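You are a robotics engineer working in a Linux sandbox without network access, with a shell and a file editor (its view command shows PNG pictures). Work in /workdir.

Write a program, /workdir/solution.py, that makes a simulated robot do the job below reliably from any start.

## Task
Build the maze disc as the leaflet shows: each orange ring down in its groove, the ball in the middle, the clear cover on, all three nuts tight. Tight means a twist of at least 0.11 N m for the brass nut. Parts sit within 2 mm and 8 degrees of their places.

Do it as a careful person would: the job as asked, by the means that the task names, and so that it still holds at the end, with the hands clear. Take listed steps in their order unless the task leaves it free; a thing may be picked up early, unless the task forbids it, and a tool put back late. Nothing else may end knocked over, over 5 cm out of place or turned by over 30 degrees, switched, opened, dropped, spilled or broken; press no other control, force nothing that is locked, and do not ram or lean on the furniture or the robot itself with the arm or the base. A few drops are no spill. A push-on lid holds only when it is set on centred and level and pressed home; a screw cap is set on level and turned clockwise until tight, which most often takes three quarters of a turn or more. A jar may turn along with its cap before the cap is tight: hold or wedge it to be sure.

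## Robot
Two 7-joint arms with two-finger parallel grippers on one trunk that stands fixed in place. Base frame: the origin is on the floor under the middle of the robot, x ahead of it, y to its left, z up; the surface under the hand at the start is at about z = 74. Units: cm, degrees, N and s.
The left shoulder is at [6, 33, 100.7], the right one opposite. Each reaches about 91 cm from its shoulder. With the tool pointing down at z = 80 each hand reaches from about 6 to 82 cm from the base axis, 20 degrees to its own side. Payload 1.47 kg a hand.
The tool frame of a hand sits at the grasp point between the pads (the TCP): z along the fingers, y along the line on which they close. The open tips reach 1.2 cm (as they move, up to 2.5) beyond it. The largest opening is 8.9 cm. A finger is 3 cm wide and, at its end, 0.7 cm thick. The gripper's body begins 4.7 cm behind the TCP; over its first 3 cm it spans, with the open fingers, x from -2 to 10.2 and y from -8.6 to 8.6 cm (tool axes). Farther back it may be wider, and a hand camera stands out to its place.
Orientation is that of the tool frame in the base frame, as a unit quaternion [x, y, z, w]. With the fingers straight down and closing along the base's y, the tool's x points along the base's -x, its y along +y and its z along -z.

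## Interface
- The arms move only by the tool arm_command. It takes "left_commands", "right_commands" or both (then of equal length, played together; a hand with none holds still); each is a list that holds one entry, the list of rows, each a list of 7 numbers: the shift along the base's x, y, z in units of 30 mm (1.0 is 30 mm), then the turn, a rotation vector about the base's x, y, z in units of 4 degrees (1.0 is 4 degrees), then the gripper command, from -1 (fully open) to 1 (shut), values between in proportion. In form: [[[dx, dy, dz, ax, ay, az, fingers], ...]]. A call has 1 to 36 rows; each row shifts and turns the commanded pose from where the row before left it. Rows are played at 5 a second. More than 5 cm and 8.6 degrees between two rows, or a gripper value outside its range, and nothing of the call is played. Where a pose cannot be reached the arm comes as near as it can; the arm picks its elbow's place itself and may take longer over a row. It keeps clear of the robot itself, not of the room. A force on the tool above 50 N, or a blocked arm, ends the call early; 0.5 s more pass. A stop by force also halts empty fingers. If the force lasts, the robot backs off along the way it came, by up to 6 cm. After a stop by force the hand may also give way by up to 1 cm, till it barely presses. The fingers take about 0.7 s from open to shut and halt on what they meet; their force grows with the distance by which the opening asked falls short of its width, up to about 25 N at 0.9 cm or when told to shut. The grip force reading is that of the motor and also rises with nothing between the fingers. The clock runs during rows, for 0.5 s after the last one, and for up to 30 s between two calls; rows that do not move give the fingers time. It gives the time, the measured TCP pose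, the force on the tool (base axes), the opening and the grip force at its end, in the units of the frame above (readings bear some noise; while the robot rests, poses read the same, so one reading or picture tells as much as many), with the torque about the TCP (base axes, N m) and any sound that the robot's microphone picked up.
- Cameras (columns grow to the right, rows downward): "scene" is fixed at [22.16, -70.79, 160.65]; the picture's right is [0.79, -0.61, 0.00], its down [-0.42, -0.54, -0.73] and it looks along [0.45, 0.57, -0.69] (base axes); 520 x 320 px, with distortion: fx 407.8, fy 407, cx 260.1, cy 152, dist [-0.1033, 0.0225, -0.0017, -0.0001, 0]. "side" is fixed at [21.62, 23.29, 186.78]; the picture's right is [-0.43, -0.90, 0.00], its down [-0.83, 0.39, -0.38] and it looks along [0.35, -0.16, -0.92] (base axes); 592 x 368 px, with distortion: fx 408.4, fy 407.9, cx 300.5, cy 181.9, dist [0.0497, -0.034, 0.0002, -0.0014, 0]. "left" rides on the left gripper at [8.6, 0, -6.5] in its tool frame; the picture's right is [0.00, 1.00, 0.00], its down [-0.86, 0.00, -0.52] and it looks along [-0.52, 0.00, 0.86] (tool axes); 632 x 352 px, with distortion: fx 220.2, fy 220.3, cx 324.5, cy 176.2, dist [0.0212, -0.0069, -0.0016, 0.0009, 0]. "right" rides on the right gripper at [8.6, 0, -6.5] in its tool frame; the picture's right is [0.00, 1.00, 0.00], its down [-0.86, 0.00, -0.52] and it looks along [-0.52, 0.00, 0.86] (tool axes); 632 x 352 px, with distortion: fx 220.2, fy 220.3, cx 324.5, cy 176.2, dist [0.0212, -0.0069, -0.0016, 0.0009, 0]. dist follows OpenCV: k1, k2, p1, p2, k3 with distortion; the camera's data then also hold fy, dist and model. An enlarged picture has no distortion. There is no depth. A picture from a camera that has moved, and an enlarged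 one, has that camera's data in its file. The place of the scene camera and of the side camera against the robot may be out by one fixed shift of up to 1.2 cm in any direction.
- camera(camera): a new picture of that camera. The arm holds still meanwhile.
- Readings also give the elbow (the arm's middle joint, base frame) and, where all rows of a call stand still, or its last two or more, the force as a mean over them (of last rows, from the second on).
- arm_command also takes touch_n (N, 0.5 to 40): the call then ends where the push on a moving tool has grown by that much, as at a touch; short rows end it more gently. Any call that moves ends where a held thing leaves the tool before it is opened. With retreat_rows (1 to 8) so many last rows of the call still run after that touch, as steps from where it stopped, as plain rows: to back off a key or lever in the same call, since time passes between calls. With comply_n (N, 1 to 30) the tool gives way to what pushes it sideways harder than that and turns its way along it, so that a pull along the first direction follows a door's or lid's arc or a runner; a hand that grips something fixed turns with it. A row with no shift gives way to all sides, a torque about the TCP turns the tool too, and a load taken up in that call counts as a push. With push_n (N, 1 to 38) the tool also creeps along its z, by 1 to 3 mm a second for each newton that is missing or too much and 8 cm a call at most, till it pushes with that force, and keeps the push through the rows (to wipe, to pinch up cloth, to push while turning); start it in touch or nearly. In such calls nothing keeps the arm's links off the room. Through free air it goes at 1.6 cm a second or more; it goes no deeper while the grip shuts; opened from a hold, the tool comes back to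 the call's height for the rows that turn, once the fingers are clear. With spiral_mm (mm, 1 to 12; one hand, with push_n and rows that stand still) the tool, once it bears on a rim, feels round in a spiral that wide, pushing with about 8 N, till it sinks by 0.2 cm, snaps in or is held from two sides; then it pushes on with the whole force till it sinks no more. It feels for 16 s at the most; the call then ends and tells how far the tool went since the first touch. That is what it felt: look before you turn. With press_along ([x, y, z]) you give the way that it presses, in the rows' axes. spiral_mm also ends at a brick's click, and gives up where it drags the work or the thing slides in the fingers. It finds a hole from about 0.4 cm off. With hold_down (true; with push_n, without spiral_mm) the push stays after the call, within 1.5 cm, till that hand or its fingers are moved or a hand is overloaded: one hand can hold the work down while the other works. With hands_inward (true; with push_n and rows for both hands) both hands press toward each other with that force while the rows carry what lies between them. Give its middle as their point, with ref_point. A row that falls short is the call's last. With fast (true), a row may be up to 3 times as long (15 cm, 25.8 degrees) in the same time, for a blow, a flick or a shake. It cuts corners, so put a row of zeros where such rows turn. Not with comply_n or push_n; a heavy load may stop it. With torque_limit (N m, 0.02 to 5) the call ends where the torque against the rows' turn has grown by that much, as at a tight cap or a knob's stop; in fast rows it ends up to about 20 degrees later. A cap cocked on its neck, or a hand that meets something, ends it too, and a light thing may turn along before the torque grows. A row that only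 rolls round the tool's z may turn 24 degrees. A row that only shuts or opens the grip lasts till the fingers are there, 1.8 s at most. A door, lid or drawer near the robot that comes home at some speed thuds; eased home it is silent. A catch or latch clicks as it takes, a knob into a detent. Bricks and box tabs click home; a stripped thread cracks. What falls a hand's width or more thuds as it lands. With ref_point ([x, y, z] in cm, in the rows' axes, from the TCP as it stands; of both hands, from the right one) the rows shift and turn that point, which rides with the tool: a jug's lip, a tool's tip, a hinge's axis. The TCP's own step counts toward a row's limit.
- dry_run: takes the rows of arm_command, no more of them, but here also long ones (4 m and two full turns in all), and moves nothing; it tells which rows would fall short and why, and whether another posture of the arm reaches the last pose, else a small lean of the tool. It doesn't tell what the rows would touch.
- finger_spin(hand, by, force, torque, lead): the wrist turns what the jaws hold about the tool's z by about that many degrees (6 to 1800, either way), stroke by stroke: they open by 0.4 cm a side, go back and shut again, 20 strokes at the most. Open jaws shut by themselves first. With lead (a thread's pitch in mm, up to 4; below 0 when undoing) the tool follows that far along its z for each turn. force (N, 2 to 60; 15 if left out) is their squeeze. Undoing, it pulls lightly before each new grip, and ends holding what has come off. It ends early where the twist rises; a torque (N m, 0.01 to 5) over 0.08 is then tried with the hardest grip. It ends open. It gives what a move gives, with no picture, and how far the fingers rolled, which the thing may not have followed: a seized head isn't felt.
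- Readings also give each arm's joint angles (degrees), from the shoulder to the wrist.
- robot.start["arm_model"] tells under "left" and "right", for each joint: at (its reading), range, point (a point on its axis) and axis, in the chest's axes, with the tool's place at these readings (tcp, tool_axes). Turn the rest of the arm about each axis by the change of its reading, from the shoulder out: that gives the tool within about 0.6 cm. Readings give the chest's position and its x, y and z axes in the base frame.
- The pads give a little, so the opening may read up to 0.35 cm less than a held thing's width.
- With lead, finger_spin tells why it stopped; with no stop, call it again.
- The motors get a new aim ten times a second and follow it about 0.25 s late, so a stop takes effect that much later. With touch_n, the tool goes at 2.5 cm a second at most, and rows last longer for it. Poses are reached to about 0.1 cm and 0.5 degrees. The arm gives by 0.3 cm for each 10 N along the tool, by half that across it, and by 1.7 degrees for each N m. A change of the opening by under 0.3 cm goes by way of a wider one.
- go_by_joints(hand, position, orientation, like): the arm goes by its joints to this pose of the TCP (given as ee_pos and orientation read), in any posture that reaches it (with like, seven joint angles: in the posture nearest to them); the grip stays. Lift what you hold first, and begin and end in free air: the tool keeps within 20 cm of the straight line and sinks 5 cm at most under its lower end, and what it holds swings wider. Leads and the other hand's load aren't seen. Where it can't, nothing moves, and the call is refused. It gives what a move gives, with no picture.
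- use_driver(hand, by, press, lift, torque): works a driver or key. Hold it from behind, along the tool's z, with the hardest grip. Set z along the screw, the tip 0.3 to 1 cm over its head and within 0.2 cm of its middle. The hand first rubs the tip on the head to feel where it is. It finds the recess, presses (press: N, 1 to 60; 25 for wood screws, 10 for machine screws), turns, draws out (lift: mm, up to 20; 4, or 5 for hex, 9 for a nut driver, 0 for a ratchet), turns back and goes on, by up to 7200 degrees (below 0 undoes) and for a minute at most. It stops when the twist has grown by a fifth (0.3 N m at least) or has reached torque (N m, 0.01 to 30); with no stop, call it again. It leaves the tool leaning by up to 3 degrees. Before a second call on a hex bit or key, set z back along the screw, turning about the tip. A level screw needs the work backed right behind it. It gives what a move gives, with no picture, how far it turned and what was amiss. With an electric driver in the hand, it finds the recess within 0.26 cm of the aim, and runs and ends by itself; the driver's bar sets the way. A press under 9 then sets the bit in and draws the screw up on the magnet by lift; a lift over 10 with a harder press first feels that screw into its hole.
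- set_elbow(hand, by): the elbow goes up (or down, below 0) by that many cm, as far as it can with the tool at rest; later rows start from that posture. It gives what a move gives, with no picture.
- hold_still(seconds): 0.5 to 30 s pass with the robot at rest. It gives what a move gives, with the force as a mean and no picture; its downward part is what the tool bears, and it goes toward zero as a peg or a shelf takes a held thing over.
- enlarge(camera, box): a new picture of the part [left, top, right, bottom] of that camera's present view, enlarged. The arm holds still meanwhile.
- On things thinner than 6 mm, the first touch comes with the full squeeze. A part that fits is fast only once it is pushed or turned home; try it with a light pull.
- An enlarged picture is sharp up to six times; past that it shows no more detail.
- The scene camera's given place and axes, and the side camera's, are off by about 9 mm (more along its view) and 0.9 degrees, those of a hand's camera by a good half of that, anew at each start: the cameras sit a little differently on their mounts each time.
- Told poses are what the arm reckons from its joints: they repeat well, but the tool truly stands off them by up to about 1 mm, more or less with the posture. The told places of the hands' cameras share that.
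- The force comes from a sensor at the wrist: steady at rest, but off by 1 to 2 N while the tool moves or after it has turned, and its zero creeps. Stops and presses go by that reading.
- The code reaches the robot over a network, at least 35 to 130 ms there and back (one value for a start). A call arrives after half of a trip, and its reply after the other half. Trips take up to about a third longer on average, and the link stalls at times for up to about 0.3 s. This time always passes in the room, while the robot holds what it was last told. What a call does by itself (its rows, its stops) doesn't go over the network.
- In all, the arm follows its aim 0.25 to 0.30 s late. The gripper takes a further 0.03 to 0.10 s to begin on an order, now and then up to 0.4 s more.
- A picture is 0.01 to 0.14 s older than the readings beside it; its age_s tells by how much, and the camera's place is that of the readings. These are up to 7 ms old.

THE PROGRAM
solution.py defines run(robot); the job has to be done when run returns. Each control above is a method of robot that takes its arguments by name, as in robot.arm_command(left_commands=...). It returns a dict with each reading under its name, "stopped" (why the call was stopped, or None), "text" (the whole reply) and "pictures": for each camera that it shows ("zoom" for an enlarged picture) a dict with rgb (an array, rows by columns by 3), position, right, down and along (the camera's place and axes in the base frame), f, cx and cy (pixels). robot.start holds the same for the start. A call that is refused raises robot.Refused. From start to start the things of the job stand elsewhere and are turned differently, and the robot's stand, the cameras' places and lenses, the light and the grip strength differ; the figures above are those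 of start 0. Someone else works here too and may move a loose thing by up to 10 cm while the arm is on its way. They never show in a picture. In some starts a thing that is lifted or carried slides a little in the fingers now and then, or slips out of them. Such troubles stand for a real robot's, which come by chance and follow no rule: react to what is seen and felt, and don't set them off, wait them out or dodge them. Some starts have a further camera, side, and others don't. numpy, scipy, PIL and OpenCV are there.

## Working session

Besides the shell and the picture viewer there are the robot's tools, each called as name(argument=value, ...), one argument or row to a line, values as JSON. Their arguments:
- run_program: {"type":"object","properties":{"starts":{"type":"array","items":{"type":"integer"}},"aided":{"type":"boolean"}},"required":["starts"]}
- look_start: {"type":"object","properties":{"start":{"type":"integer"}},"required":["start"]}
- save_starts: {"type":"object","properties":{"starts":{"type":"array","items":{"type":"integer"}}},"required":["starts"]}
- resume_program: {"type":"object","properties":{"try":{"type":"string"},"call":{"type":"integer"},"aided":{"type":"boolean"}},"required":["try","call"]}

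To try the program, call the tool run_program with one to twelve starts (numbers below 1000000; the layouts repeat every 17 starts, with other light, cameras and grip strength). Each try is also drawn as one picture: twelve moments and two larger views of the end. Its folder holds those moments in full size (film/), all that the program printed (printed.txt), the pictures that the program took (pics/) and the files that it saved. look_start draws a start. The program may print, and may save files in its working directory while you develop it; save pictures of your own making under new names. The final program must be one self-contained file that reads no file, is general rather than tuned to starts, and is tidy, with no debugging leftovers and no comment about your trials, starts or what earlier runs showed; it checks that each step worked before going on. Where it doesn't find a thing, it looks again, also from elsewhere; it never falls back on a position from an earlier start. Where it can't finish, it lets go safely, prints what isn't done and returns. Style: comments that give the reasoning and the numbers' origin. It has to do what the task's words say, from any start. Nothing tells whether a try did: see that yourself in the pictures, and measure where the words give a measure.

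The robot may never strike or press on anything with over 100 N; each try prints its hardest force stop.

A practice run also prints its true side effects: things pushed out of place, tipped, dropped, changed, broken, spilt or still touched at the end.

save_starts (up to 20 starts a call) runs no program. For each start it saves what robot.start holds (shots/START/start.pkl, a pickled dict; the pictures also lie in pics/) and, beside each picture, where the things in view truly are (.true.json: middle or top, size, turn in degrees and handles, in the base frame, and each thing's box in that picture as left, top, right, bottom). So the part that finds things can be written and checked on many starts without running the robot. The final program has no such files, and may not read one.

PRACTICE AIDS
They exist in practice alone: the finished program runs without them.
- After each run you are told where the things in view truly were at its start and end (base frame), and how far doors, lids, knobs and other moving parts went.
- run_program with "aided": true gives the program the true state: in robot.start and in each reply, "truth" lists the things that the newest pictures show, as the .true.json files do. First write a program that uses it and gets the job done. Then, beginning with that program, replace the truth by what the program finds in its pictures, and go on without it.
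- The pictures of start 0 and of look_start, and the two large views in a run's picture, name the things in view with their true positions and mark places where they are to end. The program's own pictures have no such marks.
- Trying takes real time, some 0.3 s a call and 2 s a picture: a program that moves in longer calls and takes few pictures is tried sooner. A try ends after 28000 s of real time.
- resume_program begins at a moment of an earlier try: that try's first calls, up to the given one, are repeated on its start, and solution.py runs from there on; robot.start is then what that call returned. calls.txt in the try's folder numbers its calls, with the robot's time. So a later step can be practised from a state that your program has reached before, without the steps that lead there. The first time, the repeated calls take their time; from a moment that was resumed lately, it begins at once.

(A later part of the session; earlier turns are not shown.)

```bash
cd /workdir && cat src/30_shapes.py src/35_parts.py
```

```text
# ------------------------------------------------------------------------------- shapes
def segment(a, b, count):
    """Points along a straight edge, clear of its ends, with their tangents."""
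    a, b = np.array(a, float), np.array(b, float)
    points = a + np.linspace(0.2, 0.8, count)[:, None] * (b - a)
    return points, np.tile((b - a) / np.linalg.norm(b - a), (count, 1))


def around(centre, radius, height=0.0):
    """Points that enclose an upright cylinder standing on centre."""
    circle = centre + radius * radial(np.arange(0.0, 360.0, 20.0))
    return np.vstack([circle, circle + height * UP])


def arc(radius, z, first=0.0, last=360.0, spacing=0.25):
    """Points along a level arc, with their outward directions."""
    count = max(int(np.radians(last - first) * radius / spacing), 24)
    out = radial(first + (np.arange(count) + 0.5) * (last - first) / count)
    return radius * out + z * UP, out


@dataclass
class Grip:
    """A way to hold a part."""
    hand: Pose            # the tool in the part's frame
    lean: float
    opening: float        # of the fingers on the way down
    width: float          # of what they close on
    cost: float = 0.0

    @property
    def narrow(self):
        """The opening between the rings. The gripper makes a change under 0.3 cm by way of a wider one."""
        return self.width + 0.4

    def fits(self, opening):
        """Whether shut fingers at this opening hold the part. The pads give by up to 0.35 cm."""
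        return max(self.width - 0.4, 0.2) < opening < self.width + 0.3


def grip_at(point, depth, yaw, lean, opening, width, cost=0.0, ground=0.0):
    """A grip whose pads hold point (in the part's frame) depth cm behind their tips.

    A leaning finger's lower corner leads by up to 1.5 cm, half its width, times the lean's
    sine; the point is then taken nearer to that corner, which stays 0.15 cm over ground.
    """
    sine, cosine = abs(np.sin(np.radians(lean))), np.cos(np.radians(lean))
    aside = min(0.8, 3 * sine)
    depth = min(depth, (point[2] - ground - 0.15 - (1.5 - aside) * sine) / cosine)
    hand = Pose.tool(point, yaw, lean)
    held = np.array([np.sign(lean) * aside, 0.0, fingertip(width) - depth])
    return Grip(hand.shifted(-hand.R @ held), lean, opening, width, cost + abs(lean) / 10)


class Part:
    """A loose part. Its frame has the origin in the middle of its foot.

    Each kind tells its name, its extent (a radius), its height, its seats in the dish's frame,
    its solids (upright tubes: x, y, inner and outer radius, top) and its grips.
    """
    pose = None           # where it was last seen
    home = None           # where it last lay outside the dish
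    missing = True        # it has not been seen yet, or not since it was found gone
    fitted = False
    failed_grips = ()     # hand poses from which it could not be taken
    leeway = (0.6, 8.0)   # cm and degrees by which it may sit off in the fingers and still go in

    def outline(self, pose, margin):
        return around(pose.p, self.extent + margin, self.height)

    def gauge(self, arm, held, rings):
        """Its pose in the tool frame, within about 1 cm of held, or None. These rings may lie behind it."""
        view = arm.look_at(self.outline(arm.pose @ held, 1.0)).without(rings)
        pose = self.measure_aloft(view, view.tool @ held)
        return pose and view.tool.inverse() @ pose

    def confirm(self, view, pose):
        """Halfway between pose and what this second look shows. None if they are 2 mm apart: it has slid."""
        seen, share = fit_pose(self.edges, [view], pose, FREE / 8, (0.2, 0.12, 0.08))
        rim = around(np.zeros(3), self.extent)
        print("    confirm", share, np.linalg.norm(seen(rim) - pose(rim), axis=1).max() * 10)  #D
        same = share > 0.65 and np.linalg.norm(seen(rim) - pose(rim), axis=1).max() < 0.22
        return pose.nudged(pose.error_to(seen) / 2) if same else None


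TOP, SIDE = 1, 2          # a ring's faces


class Ring(Part):
    """One maze ring; its x runs through its gap."""

    def __init__(self, name, radius, gap, fin, bridge, bridge_width):
        self.name, self.radius, self.gap, self.fin = name, radius, gap, fin
        self.bridge, self.bridge_width = bridge, bridge_width
        self.inner, self.outer = radius - RING_WALL / 2, radius + RING_WALL / 2
        self.extent, self.height = self.outer + FIN_LENGTH, RING_HEIGHT
        self.seats = [Pose.level(-GROOVE_DEPTH * UP, bridge)]
        self.solids = [(0, 0, self.inner, self.outer, RING_HEIGHT)] + [
            (*r * radial(fin)[:2], 0, 0.2, RING_HEIGHT) for r in self.outer + np.array([0.3, 0.7, 1.1])]

        lines = []
        for r in (self.inner, self.outer):
            for z in (0.0, RING_HEIGHT):
                points, out = arc(r, z, gap / 2 + 1, 359 - gap / 2)
                lines.append((points, np.cross(UP, out)))
        for end in radial(np.array([gap / 2, -gap / 2])):
            for r in (self.inner, self.outer):
                lines.append(segment(r * end, r * end + RING_HEIGHT * UP, 8))
            for z in (0.0, RING_HEIGHT):
                lines.append(segment(self.inner * end + z * UP, self.outer * end + z * UP, 4))
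        # The fin stands on the dish's floor, so it ends a groove's depth above the ring's foot.
        out, side = radial(fin), radial(fin + 90) * FIN_WIDTH / 2
        outline = np.array([self.radius * out + side, self.extent * out + side,
                            self.extent * out - side, self.radius * out - side])
        low, high = outline + GROOVE_DEPTH * UP, outline + RING_HEIGHT * UP
        for a, b in ((low[0], low[1]), (low[3], low[2]), (high[0], high[1]), (high[3], high[2]),
                     (low[1], high[1]), (low[2], high[2])):
            lines.append(segment(a, b, 6))
        self.points, self.tangents = (np.vstack(part) for part in zip(*lines))

        ribs = radial(np.linspace(gap / 2, 360 - gap / 2, 49))
        feet = np.stack([r * ends for r in (self.inner, self.outer) for ends in (ribs[:-1], ribs[1:])], axis=1)
        self.blocks = np.vstack([np.hstack([feet, feet + RING_HEIGHT * UP]), [np.vstack([low, high])]])

    def faces(self, view, pose):
        """A picture of it alone: SIDE or TOP where that face shows, else 0."""
        faces = np.zeros((view.height, view.width), np.uint8)
        corners = np.round(view.project(pose(self.blocks)) * 8).astype(np.int32)
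        for face, blocks in ((SIDE, corners), (TOP, corners[:, 4:])):
            for block in blocks:
                cv2.fillConvexPoly(faces, cv2.convexHull(block), face, shift=3)
        return faces

    def edges(self, view, pose, reach, lowest=-1.0):
        """The top may glare and look like the table, or be shaded and look like the sides. So a wide
        search looks only for where a side's orange begins, and a narrow one for any change of colour."""
        uv, normals = across(view, pose, self.points, self.tangents)
        faces = self.faces(view, pose)
        ahead, behind = (np.round(pick(faces, uv + step * normals, 0.0)) for step in (2, -2))
        normals = normals * np.sign(ahead - behind)[:, None]
        keep, image = abs(ahead - behind) == SIDE, 60 * cv2.blur(view.orange(), (3, 3))
        if reach < 0.17:
            keep, image = np.where(self.points[:, 2] == RING_HEIGHT, ahead != behind, keep), view.rgb
        keep &= self.points[:, 2] > lowest
        return find_edges(view, image, pose, self.points[keep], uv[keep], normals[keep], reach, least=4.0)

    def upper_edges(self, view, pose, reach):
        """For a ring that may stand in its groove, which hides its foot."""
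        return self.edges(view, pose, reach, lowest=2 * GROOVE_DEPTH)

    def grips(self, lean):
        """By the wall, one finger inside, or across the ring if that fits between the fingers."""
        def half_depth(wall):
            """The fingers thicken behind their tips. They go as deep as lets them open inside a wall of that radius."""
            channel = np.sqrt(wall ** 2 - 1.5 ** 2) - (wall + RING_WALL - RING_SPACING)
            return (channel - 0.24 - FINGER_END) / FINGER_TAPER / 2 if lean == 0 else 0.5

        grips = []
        for angle in np.arange(0.0, 360.0, 10.0):
            if self.outer < FULL_OPENING / 2 - 0.5:
                # Both pads need wall under them, and neither may sweep the fin.
                off_gap = abs(wrap(angle, 180)) - self.gap / 2
                off_fin = abs(wrap(angle - self.fin, 180)) - np.degrees(np.arctan2(1.7, self.outer))
                # Two fingers that touch the next ring would wedge it, so this grip keeps more play.
                depth = min(half_depth(self.inner + RING_SPACING), 0.36 if lean == 0 else 0.5)
                if min(off_gap, off_fin) > 14:
                    grips.append(grip_at((RING_HEIGHT - depth) * UP, depth, angle + 90, lean,
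                                         min(2 * self.outer + 1.2, FULL_OPENING), 2 * self.outer, 10 / min(off_gap, off_fin)))
            if self.inner > 3:
                spare = min(abs(wrap(angle)) - self.gap / 2, abs(wrap(angle - self.fin))) - np.degrees(2.2 / self.radius)
                # The flat inner pad bridges the curve: its corners, 1.5 cm out, touch first.
                width = self.outer - np.sqrt(self.inner ** 2 - 1.4 ** 2)
                depth = half_depth(self.inner)
                point = (self.outer - width / 2) * radial(angle) + (RING_HEIGHT - depth) * UP
                if spare > 0:
                    grips += [grip_at(point, depth, angle + side, lean, width + 1.2, width, 3 / (spare + 3) + 3 * (self.inner < 4))
                              for side in (90, -90)]
        return grips

    def spot(self, view, grid, step):
        """Rough places of this ring standing on the grid's plane: a circle with orange above it."""
        orange = np.array([view.sample(view.orange(), grid + z * UP, 0.0) for z in np.linspace(0, RING_HEIGHT, 5)])
        score = (blur(orange.mean(axis=0), band(self.inner + 0.05, self.outer - 0.05, step))
                 - blur(orange.min(axis=0), band(self.outer + 0.4, self.outer + 0.9, step))
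                 - blur(orange.min(axis=0), band(max(self.inner - 0.9, 0), self.inner - 0.4, step)))
        return [Pose.level(grid[index]) for index in peaks(score, 0.35, 3 / step, 2)]

    def measure(self, view, near):
        """Its pose within about 2 cm of near, flat or else tilted, or None."""
        starts = self.spot(view, level_grid(near.p, self.outer + 3, 0.1, near.p[2]), 0.1)[:1]
        for start, sigma in [(start, ON_TABLE) for start in starts] + [(start, FREE) for start in starts + [near]]:
            centred = fit_pose(self.edges, [view], start, sigma * NO_YAW, (0.5, 0.25, 0.12))[0]
            pose, share = fit_pose(self.edges, [view], self.turned(view, centred), sigma, (0.25, 0.12, 0.08))
            print("      ring share", share)  #D
            if share > 0.7:
                return pose
        # Partly in its groove, it shows no foot.
        pose, share = fit_pose(self.upper_edges, [view], near, FREE / 4, (0.16, 0.16, 0.12, 0.08))
        print("      ring upper share", share)  #D
        return pose if share > 0.7 else None

    def measure_aloft(self, view, near):
        pose, share = fit_pose(self.edges, [view], near, FREE, (1.0, 0.5, 0.25, 0.12, 0.08))
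        print("      ring aloft share", share)  #D
        return pose if share > 0.7 else None

    def turned(self, view, pose):
        """pose, turned about its axis so that gap and fin lie where the picture has them.

        A side that isn't orange speaks against a turn; a top, which may glare, hardly does.
        """
        votes = {face: (view.orange() - doubt) * (view.hidden_mask() == 0) for face, doubt in ((SIDE, 0.5), (TOP, 0.2))}

        def score(pose):
            faces = self.faces(view, pose)
            return sum(votes[face][faces == face].sum() for face in votes)

        yaws = np.arange(0.0, 360.0, np.degrees(0.25 / self.extent))
        return max((pose @ Pose.level((0, 0, 0), yaw) for yaw in yaws), key=score)


# In the leaflet's order. The angles: the gap's width, the fin's place from the gap, and the
# place and width of the bridge in the ring's groove.
RINGS = (Ring("largest ring", 7.3, 12.3, -100.0, 70.0, 11.6),
         Ring("large ring", 5.4, 17.0, -175.0, -70.0, 15.8),
         Ring("small ring", 3.5, 27.0, 70.0, 160.0, 25.0),
         Ring("smallest ring", 1.6, 67.3, -140.0, 0.0, 62.0))


class Dish:
    """The dish's edges, each with the direction in which the green lies beside it, and its solids."""
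    solids = [(0, 0, 0, FIXTURE_RADIUS, 0.0), (0, 0, *RIM_RADII, RIM_HEIGHT)] + [
        (*STUD_RADIUS * radial(angle)[:2], 0, 0.25, STUD_TOP) for angle in STUD_ANGLES]

    def __init__(self):
        lines = []
        for ring in RINGS:
            half = ring.bridge_width / 2
            for sign in (-1, 1):
                # Inside the smallest ring the floor is sunk for the ball.
                if sign > 0 or ring is not RINGS[-1]:
                    points, out = arc(ring.radius + sign * GROOVE_WIDTH / 2, 0.0,
                                      ring.bridge + half + 3, ring.bridge - half + 357)
                    lines.append((points, sign * out))
                end = ring.bridge + sign * half
                points, _ = segment(ring.inner * radial(end), ring.outer * radial(end), 8)
                lines.append((points, np.tile(radial(end - sign * 90), (8, 1))))
        for radius, sign in zip(RIM_RADII, (1, -1)):
            points, out = arc(radius, RIM_HEIGHT, spacing=0.35)
            lines.append((points, sign * out))
        self.points, self.greenward = (np.vstack(part) for part in zip(*lines))

    def edges(self, view, pose, reach):
        uv, normals = across(view, pose, self.points, np.cross(UP, self.greenward))
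        green = view.project(pose(self.points + 0.01 * self.greenward)) - uv
        normals = normals * np.sign((green * normals).sum(axis=1))[:, None]
        # The rim's edges are sharp only on the side away from the camera.
        eye = pose.inverse()(view.pose.p)
        far = ((eye - self.points) * self.points)[:, :2].sum(axis=1) < 0
        keep = (self.points[:, 2] == 0) | far
        return find_edges(view, view.dish_light(), pose, self.points[keep], uv[keep], normals[keep],
                          reach, least=4.0)


DISH = Dish()


def specks(view, grid, step, allowed, lonely):
    """Places where something small lies (a nut, the ball or neither), with that share of bare table around it."""
    rough, width = view.sample(view.roughness(), grid + BALL_RADIUS * UP, 0.0), 0.7 / step
    xx, xy, yy = (width ** 2 * ndimage.gaussian_filter(rough, width, order=order) for order in ((2, 0), (1, 1), (0, 2)))
    # The lesser curvature: it is 0 along an edge, 0.012 on a faint ball and 0.07 on a nut.
    spot = -(xx + yy) / 2 - np.hypot((xx - yy) / 2, xy)
    seen, near = view.shows(grid, 3) & ~view.hides(grid), band(1.9, 2.6, step)
    bare = blur(view.sample(view.bare(), grid, 0.0) * seen, near) / (blur(seen, near) + 1e-3)
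    found = [index for index in peaks(spot * (seen & allowed), 0.008, 3 / step, 60) if bare[index] >= lonely]
    return [Pose.level(grid[index]) for index in sorted(found, key=lambda index: -bare[index])[:12]]


class Ball(Part):
    name, extent, height = "ball", BALL_RADIUS, 2 * BALL_RADIUS
    # Where it is let go: the fingertips, 0.25 cm over its foot, just clear the smallest ring.
    seats = [Pose.level((RIM_HEIGHT - 0.05) * UP, yaw) for yaw in range(0, 360, 30)]
    leeway = (0.2, 180.0)
    solids = [(0, 0, 0, BALL_RADIUS, height)]

    def grips(self, lean):
        return [grip_at(BALL_RADIUS * UP, 0.35, yaw, lean, 2.6, 2 * BALL_RADIUS) for yaw in range(0, 360, 15)]

    def sight(self, view, near, within):
        """The ball's middle, shifted across the line of sight to where its outline is, and how well that shows."""
        facing, step = view.facing(near(BALL_RADIUS * UP)), 0.02 + within / 200
        flat = level_grid((0, 0), within + 1, step, 0.0)
        return best_of(circle_score(view, facing(flat), step, BALL_RADIUS), facing(flat), apart(flat, (0, 0)) < within)

    def glint(self, view, middle):
        """How far its brightest small spot outshines what is around: over 100 on polished steel, under 50 on plastic."""
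        flat = level_grid((0, 0), 1.0, 0.04, 0.0)
        light = cv2.GaussianBlur(view.sample(view.brightness(), view.facing(middle)(flat), 0.0), (0, 0), 1)
        spots = cv2.morphologyEx(light, cv2.MORPH_TOPHAT, cv2.getStructuringElement(cv2.MORPH_ELLIPSE, (15, 15)))
        return spots[apart(flat, (0, 0)) < 0.45].max()

    def measure(self, view, near):
        middle, share = self.sight(view, near, 2.0)
        middle = view.on_plane(view.project(middle), near.p[2] + BALL_RADIUS)[0]
        print("      ball share", share, self.glint(view, middle))  #D
        return Pose(middle - BALL_RADIUS * UP, near.R) if share > 0.55 and self.glint(view, middle) > 80 else None

    def measure_aloft(self, view, near):
        """The pads hide its sides, so less of its outline shows. How far off it is doesn't show at all."""
        middle, share = self.sight(view, near, 0.8)
        print("      ball aloft share", share)  #D
        return near.shifted(middle - near(BALL_RADIUS * UP)) if share > 0.25 else None

    def confirm(self, view, pose):
        seen = self.measure_aloft(view, pose)
        print("    confirm", seen and (seen.p - pose.p) * 10)  #D
        return pose.shifted((seen.p - pose.p) / 2) if seen and np.linalg.norm(seen.p - pose.p) < 0.17 else None


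class Nut(Part):
    extent, height = NUT_RADIUS, NUT_HEIGHT
    solids = [(0, 0, 0, NUT_RADIUS, NUT_HEIGHT)]
    leeway = (0.15, 3.0)      # the wrist has to roll about the nut's own axis

    def __init__(self, name, angle):
        self.name, self.stud = name, STUD_RADIUS * radial(angle) + STUD_TOP * UP
        foot = STUD_RADIUS * radial(angle) + (RIM_HEIGHT + COVER_THICKNESS) * UP
        self.seats = [Pose.level(foot, yaw) for yaw in range(0, 360, 30)]

    def grips(self, lean):
        return [grip_at(1.0 * UP, 0.5, yaw, lean, 3.2, 2 * NUT_RADIUS) for yaw in range(0, 360, 15)]

    def edges(self, view, pose, reach):
        """The bore and the rim of the flat top, which may be lighter or darker than what is behind."""
        points, out = (np.vstack(part) for part in zip(arc(NUT_BORE, NUT_HEIGHT), arc(NUT_FACE, NUT_HEIGHT, spacing=0.1)))
        uv, normals = across(view, pose, points, np.cross(UP, out))
        return find_edges(view, view.rgb, pose, points, uv, normals, reach, least=4.0)

    def sight(self, view, near, within):
        """near, shifted in the plane of its top to where face and bore match best, and how well."""
        step = 0.025
        flat = level_grid((0, 0), within + 1.2, step, 0.0)
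        grid = near(flat + NUT_HEIGHT * UP)
        score = np.minimum(circle_score(view, grid, step, NUT_BORE), circle_score(view, grid, step, NUT_FACE) + 0.2)
        shift, share = best_of(score, flat, apart(flat, (0, 0)) < within)
        return near.shifted(near.R @ shift), share

    def measure(self, view, near):
        pose, share = self.sight(view, Pose.level(near.p, near.yaw), 2.0)
        print("      nut share", share)  #D
        return fit_pose(self.edges, [view], pose, ON_TABLE * NO_YAW, (0.06,))[0] if share > 0.68 else None

    def measure_aloft(self, view, near):
        """Its pose at any height and tilt, which the size and shape of its top tell, or None."""
        pose, share = fit_pose(self.edges, [view], self.sight(view, near, 1.0)[0], FREE * NO_YAW, (0.2, 0.12, 0.06, 0.04))
        print("      nut aloft share", share)  #D
        return pose if share > 0.7 else None


class Cover(Part):
    """The clear cover. Once its faint holes have been found, its x runs through one of them."""
    name, extent, height = "cover", COVER_RADII[1], KNOB_TOP
    seats = [Pose.level(RIM_HEIGHT * UP, angle) for angle in STUD_ANGLES]
    solids = [(0, 0, 0, extent, COVER_THICKNESS), (0, 0, 0, KNOB_RADIUS, KNOB_TOP)]

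    def grips(self, lean):
        return [grip_at(1.2 * UP, 0.55, yaw, lean, 4.2, 2 * KNOB_RADIUS, ground=COVER_THICKNESS)
                for yaw in range(0, 360, 15)]

    def edges(self, view, pose, reach):
        """Both sides of the opaque edge, which is bluer than the table and than the clear middle."""
        eye = pose.inverse()(view.pose.p)
        inner, outer = (arc(radius, COVER_THICKNESS, spacing=0.4) for radius in COVER_RADII)
        # Where the camera is beyond the edge, its outline is the lower corner.
        outer[0][outer[1] @ eye > COVER_RADII[1], 2] = 0.0
        points, bluer = np.vstack([inner[0], outer[0]]), np.vstack([inner[1], -outer[1]])
        uv, normals = across(view, pose, points, np.cross(UP, bluer))
        normals *= np.sign(((view.project(pose(points + 0.01 * bluer)) - uv) * normals).sum(axis=1))[:, None]
        return find_edges(view, 300 * view.tint(2, 0), pose, points, uv, normals, reach, least=2.0)

    def knob_score(self, view, grid, step):
        """How much darker than its surroundings a disc of the knob's size is, 0 to 1."""
        light = view.sample(view.brightness(), grid, 255.0)
        return 1 - blur(light, band(0, 0.9, step)) / (blur(light, band(2.2, 3.0, step)) + 1)

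    def spot(self, view, grid, step):
        """A disc that hazes the table blue, around a dark knob. It lies about 1 cm up, on its rest."""
        haze = np.clip(view.sample(view.tint(2, 0), grid + UP, 0.0), 0, 0.05) * ~view.hides(grid + UP) / 0.05
        disc = blur(haze, band(2.5, 9.5, step)) - blur(haze, band(11, 13, step))
        knob = self.knob_score(view, grid + 2 * UP, step) * (disc > 0.3) * ~view.hides(grid + 2 * UP)
        return [Pose.level(grid[index] + UP) for index in peaks(knob * disc, 0.1, 8 / step, 2)]

    def measure(self, view, near):
        """Its pose but for the turn. It may hang off its rest, tilted by some 7 degrees."""
        grid = level_grid(near.p, 5.5, 0.1, near.p[2] + 1.1)
        knob, darkness = best_of(self.knob_score(view, grid, 0.1), grid, (apart(grid, near.p) < 2.5) & ~view.hides(grid))
        start = Pose(knob - 1.1 * UP, near.R)
        pose, share = fit_pose(self.edges, [view], start, 1.5 * FREE * NO_YAW, (1.2, 0.8, 0.4, 0.2, 0.1))
        print("      cover", darkness, share, pose.p, pose.tilt)  #D
        return pose if darkness > 0.2 and share > 0.5 else None

    def measure_aloft(self, view, near):
        pose, share = fit_pose(self.edges, [view], near, FREE * NO_YAW, (1.2, 0.6, 0.3, 0.15, 0.1))
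        print("      cover aloft share", share)  #D
        return pose if share > 0.6 else None

    def hole_scores(self, view, pose, angles):
        """How well a hole's upper and lower edge match at each of these angles, 0 to 1."""
        step, middle = 0.03, (angles[0] + angles[-1]) / 2
        stretch = pose @ Pose.level(STUD_RADIUS * radial(middle), middle)
        places = stretch.inverse()(pose(STUD_RADIUS * radial(angles)))[:, :2]
        half = np.round((abs(places).max(axis=0) + 0.7) / step)
        score = sum(circle_score(view, stretch(level_grid((0, 0), half * step, step, z)), step, HOLE_RADIUS, masked=False)
                    for z in (0.0, COVER_THICKNESS)) / 2
        # The pose may be off by a millimetre toward the middle or away from it, and by half that along the rim.
        score = ndimage.maximum_filter(score, (9, 3))
        return pick(score, (places / step + half)[:, ::-1])

    def gauge(self, arm, held, rings):
        """The turn is found too. To each side of the fingers the camera sees a third of the rim, and so one hole."""
        held = super().gauge(arm, held, rings)
        if held is None:
            return None
        lens = bearing(held.inverse()(CAMERA_AT))
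        turns = np.arange(0.0, 120.0, 0.1)
        total = np.zeros(len(turns))
        for first in round(lens) + np.array([30, 70, 110, -70, -110, -150]):
            angles = first + np.arange(0.0, 40.0, 0.1)
            view = arm.look_at(*[around(place, 0.9) for place in (arm.pose @ held)(STUD_RADIUS * radial(angles[::21]))])
            # Grain and reflections alone score up to about 0.15.
            total[np.round(angles * 10).astype(int) % len(turns)] += np.maximum(self.hole_scores(view, view.tool @ held, angles) - 0.15, 0)
        total = ndimage.gaussian_filter1d(total, 3, mode="wrap")
        best = turns[total.argmax()]
        print("      holes", best, total.max(), total[abs(wrap(turns - best, 120)) > 3].max())  #D
        sure = total.max() > 0.08 + 1.5 * total[abs(wrap(turns - best, 120)) > 3].max()
        return held @ Pose.level((0, 0, 0), best) if sure else None


def find_stud(view, place):
    """Where a stud's flat end shows within 3 mm of place, or None."""
    grid = level_grid(place, 0.6, 0.015, place[2])
    tip, share = best_of(circle_score(view, grid, 0.015, STUD_TIP), grid, apart(grid, place) < 0.3)
    print("      stud", (tip - place) * 10, share)  #D
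    return tip if share > 0.55 else None
```

```bash
cd /workdir && cat src/40_arm.py src/50_dish.py src/60_bench.py
```

```text
# --------------------------------------------------------------------------------- arms
class Link:
    """The connection to the robot; it keeps the newest readings."""

    def __init__(self, robot):
        self.robot, self.readings = robot, robot.start

    def call(self, control, **arguments):
        try:
            reply = getattr(self.robot, control)(**arguments)
        except self.robot.Refused as refusal:
            raise Trouble(f"{control} was refused: {refusal}") from refusal
        if "left_ee_pos" in reply:
            self.readings = reply
        return reply


class Arm:
    """One arm with its gripper and camera.

    Every move counts from the measured pose, so repeating it takes out the servo's error.
    """

    def __init__(self, link, side):
        self.link, self.side = link, side
        self.sign = 1 if side == "left" else -1
        start = link.robot.start
        self.shoulder = (np.array(start["chest position"])
                         + np.array(start["arm_model"][side]["point"][0]) @ np.array(start["chest axes"]))
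        self.lens = View(start["pictures"][side])
        self.mount = np.zeros(6)
        self.fingers = -1.0       # the gripper command
        self.load = None

    def reading(self, name):
        return self.link.readings[f"{self.side}_{name}"]

    @property
    def pose(self):
        return Pose(np.array(self.reading("ee_pos")),
                    Rotation.from_quat(self.reading("orientation")).as_matrix())

    @property
    def opening(self):
        return self.reading("finger_gap")

    # ---- what it can reach
    def slack(self, pose):
        """How many cm the arm could stretch beyond this pose."""
        axis = pose.R[:, 2]
        out = pose.p - WRIST_BACK * axis - self.shoulder
        aside = out - (out @ axis) * axis
        return ARM_STRETCH - np.linalg.norm(out - WRIST_ASIDE * aside / np.linalg.norm(aside))

    def yaw_for(self, point, winding):
        return bearing(point - self.shoulder) + self.sign * winding

    def winding(self, pose):
        """The wrist's roll, 0 to 360, from the camera facing the shoulder. Its stops lie at both ends."""
        return self.sign * (bearing(-upright(pose.R)[:, 0]) - bearing(pose.p - self.shoulder)) % 360

    def wound(self):
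        """The present winding. Near the stops only the last joint tells which end it is at."""
        last_joint = self.reading("joint angles")[6] + 180
        return last_joint + wrap(self.winding(self.pose) - last_joint)

    def facing(self, point, distance, winding, lean=0.0):
        """The tool pose that puts point on the camera's axis, that far from the lens."""
        pose = Pose.tool(point, self.yaw_for(point, winding), lean)
        return pose.shifted(-pose.R @ (CAMERA_AT + distance * CAMERA_AXES[:, 2]))

    # ---- moving
    def path(self, start, wound, target, step):
        """Poses from start to target, step cm and 8 degrees apart at most (a row allows 8.6).

        The wrist rolls the way that stays off its stops. The line bends around the shoulder,
        where the arm would have to fold so far that its elbow swings over.
        """
        leans = [turn_vector(upright(pose.R).T @ pose.R) for pose in (start, target)]
        roll, length = self.winding(target) - wound, np.linalg.norm(target.p - start.p)
        nearest = min(48, apart(start.p, self.shoulder), apart(target.p, self.shoulder))
        degrees = abs(roll) + np.linalg.norm(leans[1] - leans[0]) + 1.2 * np.degrees(length / nearest)
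        count, poses = int(np.ceil(max(length / step, degrees / 8, 1))), []
        for share in np.arange(1, count + 1) / count:
            p = start.p + share * (target.p - start.p)
            p = p + max(nearest - apart(p, self.shoulder), 0) * radial(bearing(p - self.shoulder))
            down = Pose.tool(p, self.yaw_for(p, wound + share * roll))
            poses.append(Pose(p, down.R @ turn(leans[0] + share * (leans[1] - leans[0]))))
        return poses

    def play(self, steps, **options):
        """Play steps of six numbers, in cm and degrees. Returns why they ended early, or None."""
        rows = [[*map(float, np.divide(step, [3, 3, 3, 4, 4, 4])), self.fingers] for step in steps]
        for first in range(0, len(rows), 36):
            reply = self.link.call("arm_command", **{f"{self.side}_commands": [rows[first:first + 36]]}, **options)
            why = reply["stopped"] or next((f"{key}: {reply[key]}" for key in reply if "out of reach" in key), None)
            if why:
                return why
        return None

    def go(self, *targets, step=3.0):
        """Move through the targets. The arm follows 0.3 s late, so it rests for two rows at each."""
        poses, wound = [self.pose], self.wound()
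        for target in targets:
            if target is targets[-1] or np.linalg.norm(poses[-1].error_to(target)) > 0.3:
                poses += self.path(poses[-1], wound, target, step) + [target] * 2
                wound = self.winding(target)
        why = self.play([before.error_to(after) for before, after in zip(poses, poses[1:-1])])
        if why or np.linalg.norm(self.pose.p - targets[-1].p) > 1.0:
            raise Trouble(f"the {self.side} hand did not get to its aim ({why})")

    def settle(self, target, within=0.1):
        """Go to target, anew if need be: each move scatters by about 0.6 mm and 0.3 degrees."""
        errors = []  #D
        for _ in range(4):
            self.go(target, step=1.0)
            error = self.pose.error_to(target)
            errors.append(f"{10*np.linalg.norm(error[:3]):.2f}/{np.linalg.norm(error[3:]):.2f}")  #D
            if np.linalg.norm(error[:3]) < within and np.linalg.norm(error[3:]) < 6 * within:
                break
        print("      settle", *errors)  #D

    def advance(self, depth, newtons, step=0.2):
        """Creep along the fingers by depth, or till something pushes back. True if something did."""
        count = int(np.ceil(depth / step))
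        why = self.play([[*depth / count * self.pose.R[:, 2], 0, 0, 0]] * count, touch_n=newtons)
        if why and "as much as was asked" not in why:
            raise Trouble(f"the {self.side} hand was stopped ({why})")
        return why is not None

    def set_fingers(self, opening, wait=True):
        """Without waiting, they move during the next rows."""
        self.fingers = float(np.clip(1 - 2 * opening / FULL_OPENING, -1, 1))
        if wait:
            self.play(np.zeros((3, 6)))

    def raise_elbow(self):
        """Bring the elbow back over the line from shoulder to hand, where all joints have room."""
        pose = self.pose
        like = [-self.sign * bearing(pose.p - self.shoulder), 20, 0, 100, 0, 70, self.wound() - 180]
        with contextlib.suppress(Trouble):      # refused: the arm can go on as it is
            self.link.call("go_by_joints", hand=self.side, position=pose.p.tolist(),
                           orientation=self.reading("orientation"), like=[float(angle) for angle in like])

    # ---- seeing
    def look(self):
        picture = self.link.call("camera", camera=self.side)["pictures"][self.side]
        return View(picture, self.mount, self.opening)

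    def look_at(self, *points):
        """A picture enlarged (six times at most: more shows no more) to just hold these points."""
        self.lens.told = self.pose @ Pose(CAMERA_AT, CAMERA_AXES)
        self.lens.set_mount(self.mount)
        size = np.array([self.lens.width, self.lens.height])
        uv = np.clip(self.lens.project(np.vstack(points)), 0, size)
        share = max(((uv.max(axis=0) - uv.min(axis=0)) / size).max(), 1 / 6)
        if share > 0.9:
            return self.look()
        half = share * size / 2
        middle = np.clip((uv.max(axis=0) + uv.min(axis=0)) / 2, half, size - half)
        box = [int(round(side)) for side in (*middle - half, *middle + half)]
        picture = self.link.call("enlarge", camera=self.side, box=box)["pictures"]["zoom"]
        return View(picture, self.mount, self.opening)


# ------------------------------------------------------------------- the dish, calibration
def spot_dish(view, floor):
    """The middle of the best green disc of the dish's size, and how well it matches (0 to 1)."""
    step = 0.4
    grid = level_grid((58, 0), (32, 60), step, floor + RIM_HEIGHT / 2)
    green = view.sample(view.greenness() / (view.brightness() + 20), grid, 0.0) > 0.2
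    score = blur(green, band(0, 9.5, step)) - blur(green, band(11.5, 14, step))
    best = np.unravel_index(score.argmax(), score.shape)
    return np.r_[grid[best][:2], floor], score[best]


def align_dish(view, near):
    """The dish's level pose in one close view, from the pattern of grooves and bridges.

    An uncalibrated camera may be nearer or farther than told, so heights are tried too.
    """
    step, light = 0.08, view.dish_light()
    pattern = sum(band(r.outer + 0.1, r.outer + 0.5, step, 8.2) + band(r.inner - 0.5, r.inner - 0.1, step, 8.2)
                  - 2 * band(r.inner, r.outer, step, 8.2) for r in RINGS)
    tries = []
    for rise in np.arange(-3.0, 3.1, 0.3):
        grid = level_grid(near, 12, step, near[2] + rise)
        score = np.where(apart(grid, near) < 4, blur(view.sample(light, grid, 100.0), pattern), -np.inf)
        tries.append((score.max(), grid[np.unravel_index(score.argmax(), score.shape)]))
    centre = max(tries, key=lambda entry: entry[0])[1]
    yaws, offsets = np.arange(0.0, 360.0, 0.5), np.linspace(-0.5, 0.5, 11)
    bridges = sum(view.sample(light, centre + ring.radius * radial(
        yaws[:, None] + ring.bridge + ring.bridge_width * offsets), 0.0).mean(axis=1) for ring in RINGS)
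    return Pose.level(centre, yaws[bridges.argmax()])


def calibrate(views, dish, dish_sigma):
    """Find a camera's mount and the dish's level pose together, from views of the empty dish.

    Rolling the wrist between the views tells the two apart. The mount's sigma is the
    robot's stated error. Returns the mount, the dish and the share of edges that fit.
    """
    sigma = np.r_[np.full(6, 0.8), dish_sigma]
    seen = [fit_pose(DISH.edges, [view], align_dish(view, dish.p), FREE, (0.3, 0.2, 0.1))[0] for view in views]
    sets = [DISH.edges(view, pose, 0.08) for view, pose in zip(views, seen)]
    start = Pose.level(dish.p, seen[0].yaw) if dish_sigma[3] > 1 else dish

    def unpack(x):
        return x[:6], start.nudged(np.r_[x[6:9], 0, 0, x[9]])

    def residuals(x):
        mount, pose = unpack(x)
        misfits = []
        for edges in sets:
            edges.view.set_mount(mount)
            # A view's errors come from the arm's posture (0.5 mm), so its points count as few.
            misfits.append(edges.misfit(pose) / 0.05 * np.sqrt(12 / max(len(edges.points), 12)))
        return np.r_[np.concatenate(misfits), x / sigma]

    x = least_squares(residuals, np.zeros(10), loss="soft_l1", f_scale=1.0).x
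    residuals(x)
    mount, pose = unpack(x)
    share = sum((abs(e.misfit(pose)) < 0.12).sum() for e in sets) / max(sum(e.sought for e in sets), 1)
    return mount, pose, share


# ---------------------------------------------------------------------------- the bench
def hand_points(opening):
    """Points on the outside of the hand, in the tool frame: fingers, links, body, camera and wrist."""
    profile = [(0, 0), (0.35, 0), *((FINGER_END + FINGER_TAPER * z, z) for z in np.arange(0, 1.5, 0.2)), (3.6, 3.8)]
    fingers = [[x, side * (opening / 2 + y), fingertip(opening) - z] for x in np.linspace(-1.5, 1.5, 11)
               for side in (-1, 1) for y, z in profile]
    links = [[x, side * (opening / 2 + 4.2), -4.7] for x in (-2, 2) for side in (-1, 1)]
    body = [[x, y, -7.7] for x in (-4, 0, 4) for y in (-8, -4, 0, 4, 8)]
    return np.vstack([fingers, links, body, around(CAMERA_AT, 2.5, 1.8), around(-20 * UP, 10)])


def find_leaflets(views, area):
    """Where leaflets stand on a grid of 0.25 cm: for each, the x of its foot and its least and greatest y.

    Paper is both lighter and bluer than wood, so a foot is a long, straight step in both.
    What no view shows may be paper too.
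    """
    def paper_begins(view):
        light, blue = (ndimage.uniform_filter(view.sample(image, area, 0.0), 3)
                       for image in (np.log(view.rgb[..., 2] + 20), view.tint(2, 0)))
        no_wood = view.hides(area) | (view.sample(view.orange(), area, 1.0) > 0.5)
        return (light[4:] - light[:-4] > 0.06) & (blue[4:] - blue[:-4] > 0.02) & ~(no_wood[:-4] | no_wood[1:-3] | no_wood[2:-2])

    foot = np.zeros(area.shape[:2], bool)
    for view in views:
        foot[2:-2] |= ndimage.binary_opening(paper_begins(view), np.ones((1, 32)))
    # A ring that lies before a foot hides 12 cm of it at most.
    foot |= ndimage.binary_closing(ndimage.binary_dilation(foot, np.ones((3, 1))), np.ones((1, 48)))
    boxes = [area[box] for box in ndimage.find_objects(ndimage.label(foot)[0])]
    leaflets = [(box[..., 0].min(), box[..., 1].min(), box[..., 1].max()) for box in boxes]
    if not any(high - low > 30 for _, low, high in leaflets):
        return [(area[0, 0, 0], -np.inf, np.inf)]
    nearest, seen = min(leaflets)[0], area[0, np.any([view.shows(area).all(axis=0) for view in views], axis=0), 1]
    return leaflets + [(nearest, -np.inf, seen.min()), (nearest, seen.max(), np.inf)]


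class Bench:
    """What is known of the table and of the things on it."""
    CELL = 0.5
    HALF_AREA = (32.0, 56.0)      # around the dish; beyond it are the table's edges and another kit

    def __init__(self):
        self.rings = [copy.copy(ring) for ring in RINGS]
        self.ball, self.cover = Ball(), Cover()
        self.nuts = [Nut(f"nut {number}", angle) for number, angle in enumerate(STUD_ANGLES, 1)]
        self.parts = [*self.rings, self.ball, self.cover, *self.nuts]
        self.table = TABLE_GUESS
        self.dish = self.cells = self.bare = None
        self.leaflets = []

    def set_dish(self, dish):
        self.dish, self.table = dish, dish.p[2] - FLOOR_HEIGHT
        self.cells = level_grid(dish.p, self.HALF_AREA, self.CELL, self.table)
        self.bare = np.zeros(self.cells.shape[:2], bool)
        self.note_leaflets([])

    def note_leaflets(self, views):
        """They stand somewhere in the 16 cm behind the dish's plate."""
        self.leaflets = find_leaflets(views, level_grid(self.dish.p + [20, 0, 0], (8, 70), 0.25, self.table))

    @property
    def level(self):
        """The TCP's height on its way: fingers and load, 3.5 cm lower, clear studs and knob (4.9 cm)."""
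        return self.table + 9.5

    def clear_x(self, z):
        """Up to this x a hand with its TCP at height z may roll as it likes. With the largest ring it sweeps 16 cm."""
        return min(self.leaflets, default=[np.inf])[0] + LEAFLET_RUN * (z - self.table - 4) - 16

    def over(self, hand):
        """The hand, drawn back along its fingers to the height at which it travels."""
        return hand.backed(max(self.level - hand.p[2], 0) / -hand.R[2, 2])

    def in_dish(self, point):
        return apart(point, self.dish.p) < RIM_RADII[1]

    def ground(self, point):
        """The height at which something would lie at that point."""
        if not self.in_dish(point):
            return self.table
        return self.dish.p[2] + self.cover.fitted * (RIM_HEIGHT + COVER_THICKNESS)

    def others(self, part):
        return [other for other in self.parts if other is not part and not other.missing]

    def rings_beside(self, part):
        """If it is a ring, the others with their poses: their colour does not tell them from it."""
        return [(ring, ring.pose) for ring in self.others(part) if ring in self.rings and part in self.rings]

    def gaps(self, points, part=None):
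        """The distance of each point from the dish, the leaflet and all known parts but this one."""
        things = [(self.dish, DISH.solids)] + [(other.pose, other.solids) for other in self.others(part)]
        centres = np.array([pose([x, y, top]) for pose, solids in things for x, y, _, _, top in solids])
        inner, outer = np.array([solid[2:4] for _, solids in things for solid in solids]).T
        radius = apart(points[:, None], centres)
        tubes = np.hypot(np.maximum(np.maximum(inner - radius, radius - outer), 0),
                         np.maximum(points[:, 2:] - centres[:, 2], 0))
        x, y, z = points.T
        leaflets = [np.hypot(np.maximum(np.maximum(low - y, y - high), 0),
                             np.maximum(foot + LEAFLET_RUN * (z - self.table) - x, 0) / np.hypot(1, LEAFLET_RUN))
                    for foot, low, high in self.leaflets]
        return np.min([tubes.min(axis=1), *leaflets], axis=0)

    def note_bare(self, view, centre, radius):
        seen = (apart(self.cells, centre) < radius) & view.shows(self.cells, 3) & ~view.hides(self.cells)
        self.bare[seen] = view.sample(view.bare(), self.cells, 0.0)[seen] > 0.5

    def free_places(self, part):
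        """Places 2 cm apart where the part and the fingers fit on bare table, and the room to spare."""
        room = self.CELL * ndimage.distance_transform_edt(np.pad(ndimage.median_filter(self.bare, 3), 1))[1:-1, 1:-1]
        for other in self.others(part):
            room = np.minimum(room, apart(self.cells, other.pose.p) - other.extent)
        cells, spare = self.cells[::4, ::4], room[::4, ::4] - max(part.extent + 1.5, 4.0)
        free = (spare >= 0) & (cells[..., 0] <= self.clear_x(self.level) + 3)
        return cells[free], spare[free]
```

```bash
cd /workdir && cat src/70_hands.py
```

```text
# ---------------------------------------------------------------- finding and handling
@dataclass
class Load:
    part: Part
    grip: Grip
    held: Pose            # the part in the tool frame


def cheapest(options):
    """The rest of the (cost, ...) tuple with the least cost, or None if all cost infinitely much."""
    best = min(options, key=lambda option: option[0], default=(np.inf,))
    return best[1:] if np.isfinite(best[0]) else None


class Hands:
    """Both arms at the bench: how they get about, find a part, pick it up and put it down."""

    def __init__(self, robot):
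        self.link, self.bench = Link(robot), Bench()
        self.arms = [Arm(self.link, side) for side in ("left", "right")]
        self.builder = None

    # ---- getting about
    def travel(self, arm, target):
        """Draw back, cross at a safe height and come down to target. The other arm makes way first."""
        for other in self.arms:
            if other is not arm:
                self.park(other)
        self.cross(arm, target)

    def cross(self, arm, target):
        bench = self.bench
        ends = [bench.over(arm.pose), bench.over(target)]
        # Near the leaflet the hand only moves straight toward it or away from it.
        leave, arrive = (end.shifted([min(bench.clear_x(end.p[2]) - end.p[0], 0), 0, 0]) for end in ends)
        if arm.load is None and abs(arm.reading("joint angles")[2]) > 35:
            # A move by joints may sink by 5 cm.
            arm.go(ends[0], leave, leave.at_height(max(leave.p[2], bench.level + 7)))
            arm.raise_elbow()
            arm.go(arrive, ends[1], target)
        elif np.linalg.norm(ends[0].error_to(ends[1]) / [1, 1, 1, 5, 5, 5]) < 2:
            arm.go(*ends, target)
        else:
            arm.go(ends[0], leave, arrive, ends[1], target)

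    def park(self, arm):
        """Out to its own side, beyond the other arm's reach, and far enough out not to fold up."""
        place = arm.shoulder + [34, 32 * arm.sign, 0]
        if apart(arm.pose.p, place) > 2:
            self.cross(arm, Pose.tool(place, arm.yaw_for(place, 30)))

    def nearest_arm(self, point):
        return min(self.arms, key=lambda arm: apart(arm.shoulder, point))

    def strain(self, arm, hand, opening, part=None):
        """How awkward a hand pose is: a few units, or infinite if it is out of reach or blocked."""
        slack, winding = min(arm.slack(hand), arm.slack(self.bench.over(hand))), arm.winding(hand)
        # The last joint stops 5 degrees short of a full turn, and the elbow's place adds up to 17.
        if slack < 0.5 or abs(winding - 180) > 158:
            return np.inf
        gap = self.bench.gaps(hand(hand_points(opening)), part).min()
        return 3 / (slack + 0.5) + ((winding - 180) / 140) ** 4 + 0.5 / (gap + 0.1) if gap > 0.01 else np.inf

    def look_down(self, arm, point, distance):
        """Bring the camera straight over point, or as near to that as the arm and the leaflet allow."""
        arm.set_fingers(FULL_OPENING, wait=False)
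        for back in range(0, 40, 4):
            below = point + back * radial(bearing(arm.shoulder - point))
            # Fingers slanting inward suit near places, fingers slanting outward far ones.
            poses = [arm.facing(below, distance, winding, -CAMERA_SLANT) for winding in (25, 180)]
            best = cheapest((abs(arm.slack(pose) - 15), pose) for pose in poses if arm.slack(pose) > 3
                            and self.bench.gaps(pose(hand_points(FULL_OPENING))).min() > 1.5)
            if best:
                return self.travel(arm, *best)
        raise Trouble("the camera cannot get over the table")

    # ---- finding
    def scan(self, point, distance=30.0, lonely=0.8):
        """Look at the table within 20 cm of point, and note what is bare and which missing parts are there."""
        bench, arm, step = self.bench, self.nearest_arm(point), 0.15
        self.look_down(arm, np.r_[point[:2], bench.table], distance)
        view = arm.look()
        bench.note_bare(view, point, 28)
        grid = level_grid(point, 30, step, bench.table)

        def in_tile(places):
            return (abs(places - point)[..., :2] < 20).all(-1) & (abs(places - bench.dish.p)[..., :2] < bench.HALF_AREA).all(-1)

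        for part in (*bench.rings, bench.cover):
            for pose in part.spot(view, grid, step) if part.missing else []:
                if part.missing and in_tile(pose.p):
                    self.identify(arm, [part], pose)
        for pose in specks(view, grid, step, in_tile(grid) & (apart(grid, bench.dish.p) > FIXTURE_RADIUS), lonely):
            small = [part for part in (*bench.nuts, bench.ball) if part.missing]
            if small and all(apart(pose.p, other.pose.p) > 1.5 for other in (*bench.nuts, bench.ball) if not other.missing):
                self.identify(arm, small, pose)
        return view

    def identify(self, arm, parts, near):
        """Take a close look at near, and note if one of these parts lies there. Any missing nut stands for all."""
        view = arm.look_at(parts[0].outline(near, 2.5)).without(self.bench.rings_beside(parts[0]))
        for part in {type(part): part for part in reversed(parts)}.values():
            pose = part.measure(view, near)
            print("    identify", part.name, near.p, pose and (pose.p, round(pose.yaw, 1), round(pose.tilt, 1)))  #D
            if pose and not any(other in self.bench.nuts and apart(other.pose.p, pose.p) < 1.2 for other in self.bench.others(part)):
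                part.pose, part.missing = pose, False
                return

    def stations(self, xs, ys):
        return [self.bench.dish.p + [x, y, 0] for y in ys for x in xs]

    def survey(self):
        """One pass over the whole table, in tiles of 28 by 24 cm that each picture overlaps well."""
        points = self.stations([-14], (-12, 12, 36)) + self.stations([14], (36, 12, -12, -36)) + self.stations([-14], [-36])
        self.bench.note_leaflets([self.scan(point) for point in points])

    def search(self, part):
        """Look where it last was, then all around, and then again from nearer and from in between."""
        last = (part.pose or self.bench.dish).p
        passes = [([last], 30, 0.4), (self.stations((-14, 14), (-36, -12, 12, 36)), 30, 0.6),
                  (self.stations((-24, 0, 24), (-48, -24, 0, 24, 48)), 22, 0.3)]
        for points, distance, lonely in passes:
            for point in sorted(points, key=lambda point: apart(point, last)):
                self.scan(point, distance, lonely)
                if not part.missing:
                    return
        raise Hopeless(f"the {part.name} is nowhere to be seen")

    # ---- planning
    def opening_for(self, grip, pose):
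        return grip.narrow if self.bench.in_dish(pose.p) else grip.opening

    def taking_cost(self, arm, part, pose, grip):
        hand = pose @ grip.hand
        failures = sum(np.linalg.norm(hand.error_to(failed) / [2, 2, 2, 25, 25, 25]) < 1 for failed in part.failed_grips)
        return grip.cost + 5 * failures + self.strain(arm, hand, self.opening_for(grip, pose), part)

    def seat_for(self, part, hand, opening):
        """The cost of the builder's best way to put the part in (hand is in the part's frame), and that seat."""
        seats = [self.bench.dish @ seat for seat in part.seats]
        return min(((self.strain(self.builder, seat @ hand, opening, part), seat) for seat in seats),
                   key=lambda option: option[0])

    def straight_way(self, part, pose):
        """The builder and its best grip from straight above that serves at the seat too, or None."""
        costs = [(self.taking_cost(self.builder, part, pose, grip), grip) for grip in part.grips(0)]
        return cheapest((cost + self.seat_for(part, grip.hand, grip.narrow)[0], self.builder, grip)
                        for cost, grip in costs if np.isfinite(cost))

    def any_way(self, part):
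        """The best arm and grip to pick the part up at all. Leaning 40 degrees adds 15 cm of reach."""
        return cheapest((self.taking_cost(arm, part, part.pose, grip), arm, grip) for arm in self.arms
                        for lean in (0, -10, -20, -30, -40, 10, 20) for grip in part.grips(lean))

    def resting_place(self, arm):
        """A free place for the arm's load, from which the builder can take it, or None."""
        part, grip = arm.load.part, arm.load.grip
        now = arm.pose @ arm.load.held
        places, spare = self.bench.free_places(part)
        costs = (apart(places, now.p) / 20 + 3 / (spare + 1) + abs(apart(places, self.builder.shoulder) - 56) / 6
                 + np.maximum(48 - apart(places, arm.shoulder), 0) / 3)
        poses = (Pose.level(place, now.yaw + bearing(place - arm.shoulder) - bearing(now.p - arm.shoulder) + roll)
                 for place in places[np.argsort(costs)] for roll in (0, 40, -40))
        reached = (pose for pose in poses if self.strain(arm, pose @ grip.hand, grip.opening, part) < 4)
        return next((pose for pose in itertools.islice(reached, 60) if self.straight_way(part, pose)), None)

    # ---- picking up and putting down
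    def fetch(self, part):
        """End with the builder holding the part from straight above."""
        for _ in range(10):
            if part.missing:
                self.search(part)
            way = self.straight_way(part, part.pose)
            if way:
                if self.take(part, *way):
                    return
                continue
            # It has to be moved first. Parts have left the table since it was last seen.
            shoulder = self.builder.shoulder
            self.scan(shoulder + 56 * radial(bearing(part.pose.p - shoulder)))
            way = self.any_way(part)
            if not way:
                part.missing = True
                raise Trouble(f"no hand can get at the {part.name}")
            if self.take(part, *way):
                place = self.resting_place(way[0])
                if not place:
                    raise Trouble(f"there is no free place for the {part.name}")
                self.put_down(way[0], place)
        raise Trouble(f"the {part.name} is never where it was seen")

    def take(self, part, arm, grip):
        """Pick the part up. False if the last look shows it elsewhere, which needs a new plan."""
        bench, planned = self.bench, part.pose @ grip.hand
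        print(f"  take {part.name} {arm.side} at {planned.p} lean {grip.lean} winding {arm.winding(planned):.0f} slack {arm.slack(planned):.1f} t={self.link.readings['clock']}")  #D
        arm.set_fingers(self.opening_for(grip, part.pose), wait=False)
        self.travel(arm, bench.over(planned))
        pose = part.measure(arm.look_at(part.outline(part.pose, 2.5)).without(bench.rings_beside(part)), part.pose)
        print("    look", pose and (pose.p, round(pose.yaw, 1), round(pose.tilt, 1), (pose.p - part.pose.p) * 10), np.array(arm.reading("joint angles")))  #D
        if pose is None:
            part.missing = True
            part.failed_grips += (planned,)
            return False
        if part is not bench.cover and pose.tilt < 1 and abs(pose.p[2] - bench.table) < 0.2:
            pose = Pose.level([*pose.p[:2], bench.table], pose.yaw)       # one picture tells heights poorly
        part.pose, hand = pose, pose @ grip.hand
        if not bench.in_dish(pose.p):
            part.home = pose
        if np.linalg.norm(hand.error_to(planned) / [1, 1, 1, 6, 6, 6]) > 1:
            return False

        # No grip is deeper than 1.3 cm, so the fingers are still over the part when they line up.
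        arm.settle(hand.backed(1.5))
        blocked = arm.advance(1.5, newtons=4, step=0.4)
        if not blocked:
            arm.settle(hand)
            before = arm.pose
            arm.set_fingers(0)
        print("    grip", blocked, arm.opening, grip.width, arm.reading("grip_force"), arm.pose.error_to(hand)[:3] * 10)  #D
        if blocked or not grip.fits(arm.opening):
            part.failed_grips += (hand,)
            arm.set_fingers(self.opening_for(grip, pose))
            raise Trouble(f"the fingers {'met something on their way to' if blocked else 'did not close on'} the {part.name}")
        # The fingers centre the part between them.
        held = before.inverse() @ pose
        held.p[1] = grip.hand.inverse().p[1]
        arm.load = Load(part, grip, held)
        arm.go(bench.over(arm.pose), step=1.5)
        return True

    def put_down(self, arm, pose):
        print("  put down", arm.load.part.name, pose.p, round(pose.yaw))  #D
        self.travel(arm, (pose @ arm.load.held.inverse()).backed(2.0))
        arm.advance(2.6, newtons=3)
        part = arm.load.part
        self.let_go(arm, arm.load.grip.opening)
        part.pose = part.home = pose

    def let_go(self, arm, opening):
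        arm.load.part.pose, arm.load = arm.pose @ arm.load.held, None
        arm.set_fingers(opening)
        arm.go(self.bench.over(arm.pose), step=1.0)

    def recover(self):
        """After a trouble, end with both hands empty and raised."""
        for arm in self.arms:
            if arm.load and not arm.load.grip.fits(arm.opening):
                part, fell_from = arm.load.part, (arm.pose @ arm.load.held).p
                part.pose, part.missing = Pose.level([*fell_from[:2], self.bench.ground(fell_from)]), True
                arm.load = None
            arm.go(self.bench.over(arm.pose), step=1.0)
            if arm.load:
                part = arm.load.part
                taken = any(apart(other.pose.p, part.home.p) < other.extent + part.extent for other in self.bench.others(part))
                self.put_down(arm, (taken and self.resting_place(arm)) or part.home)
```

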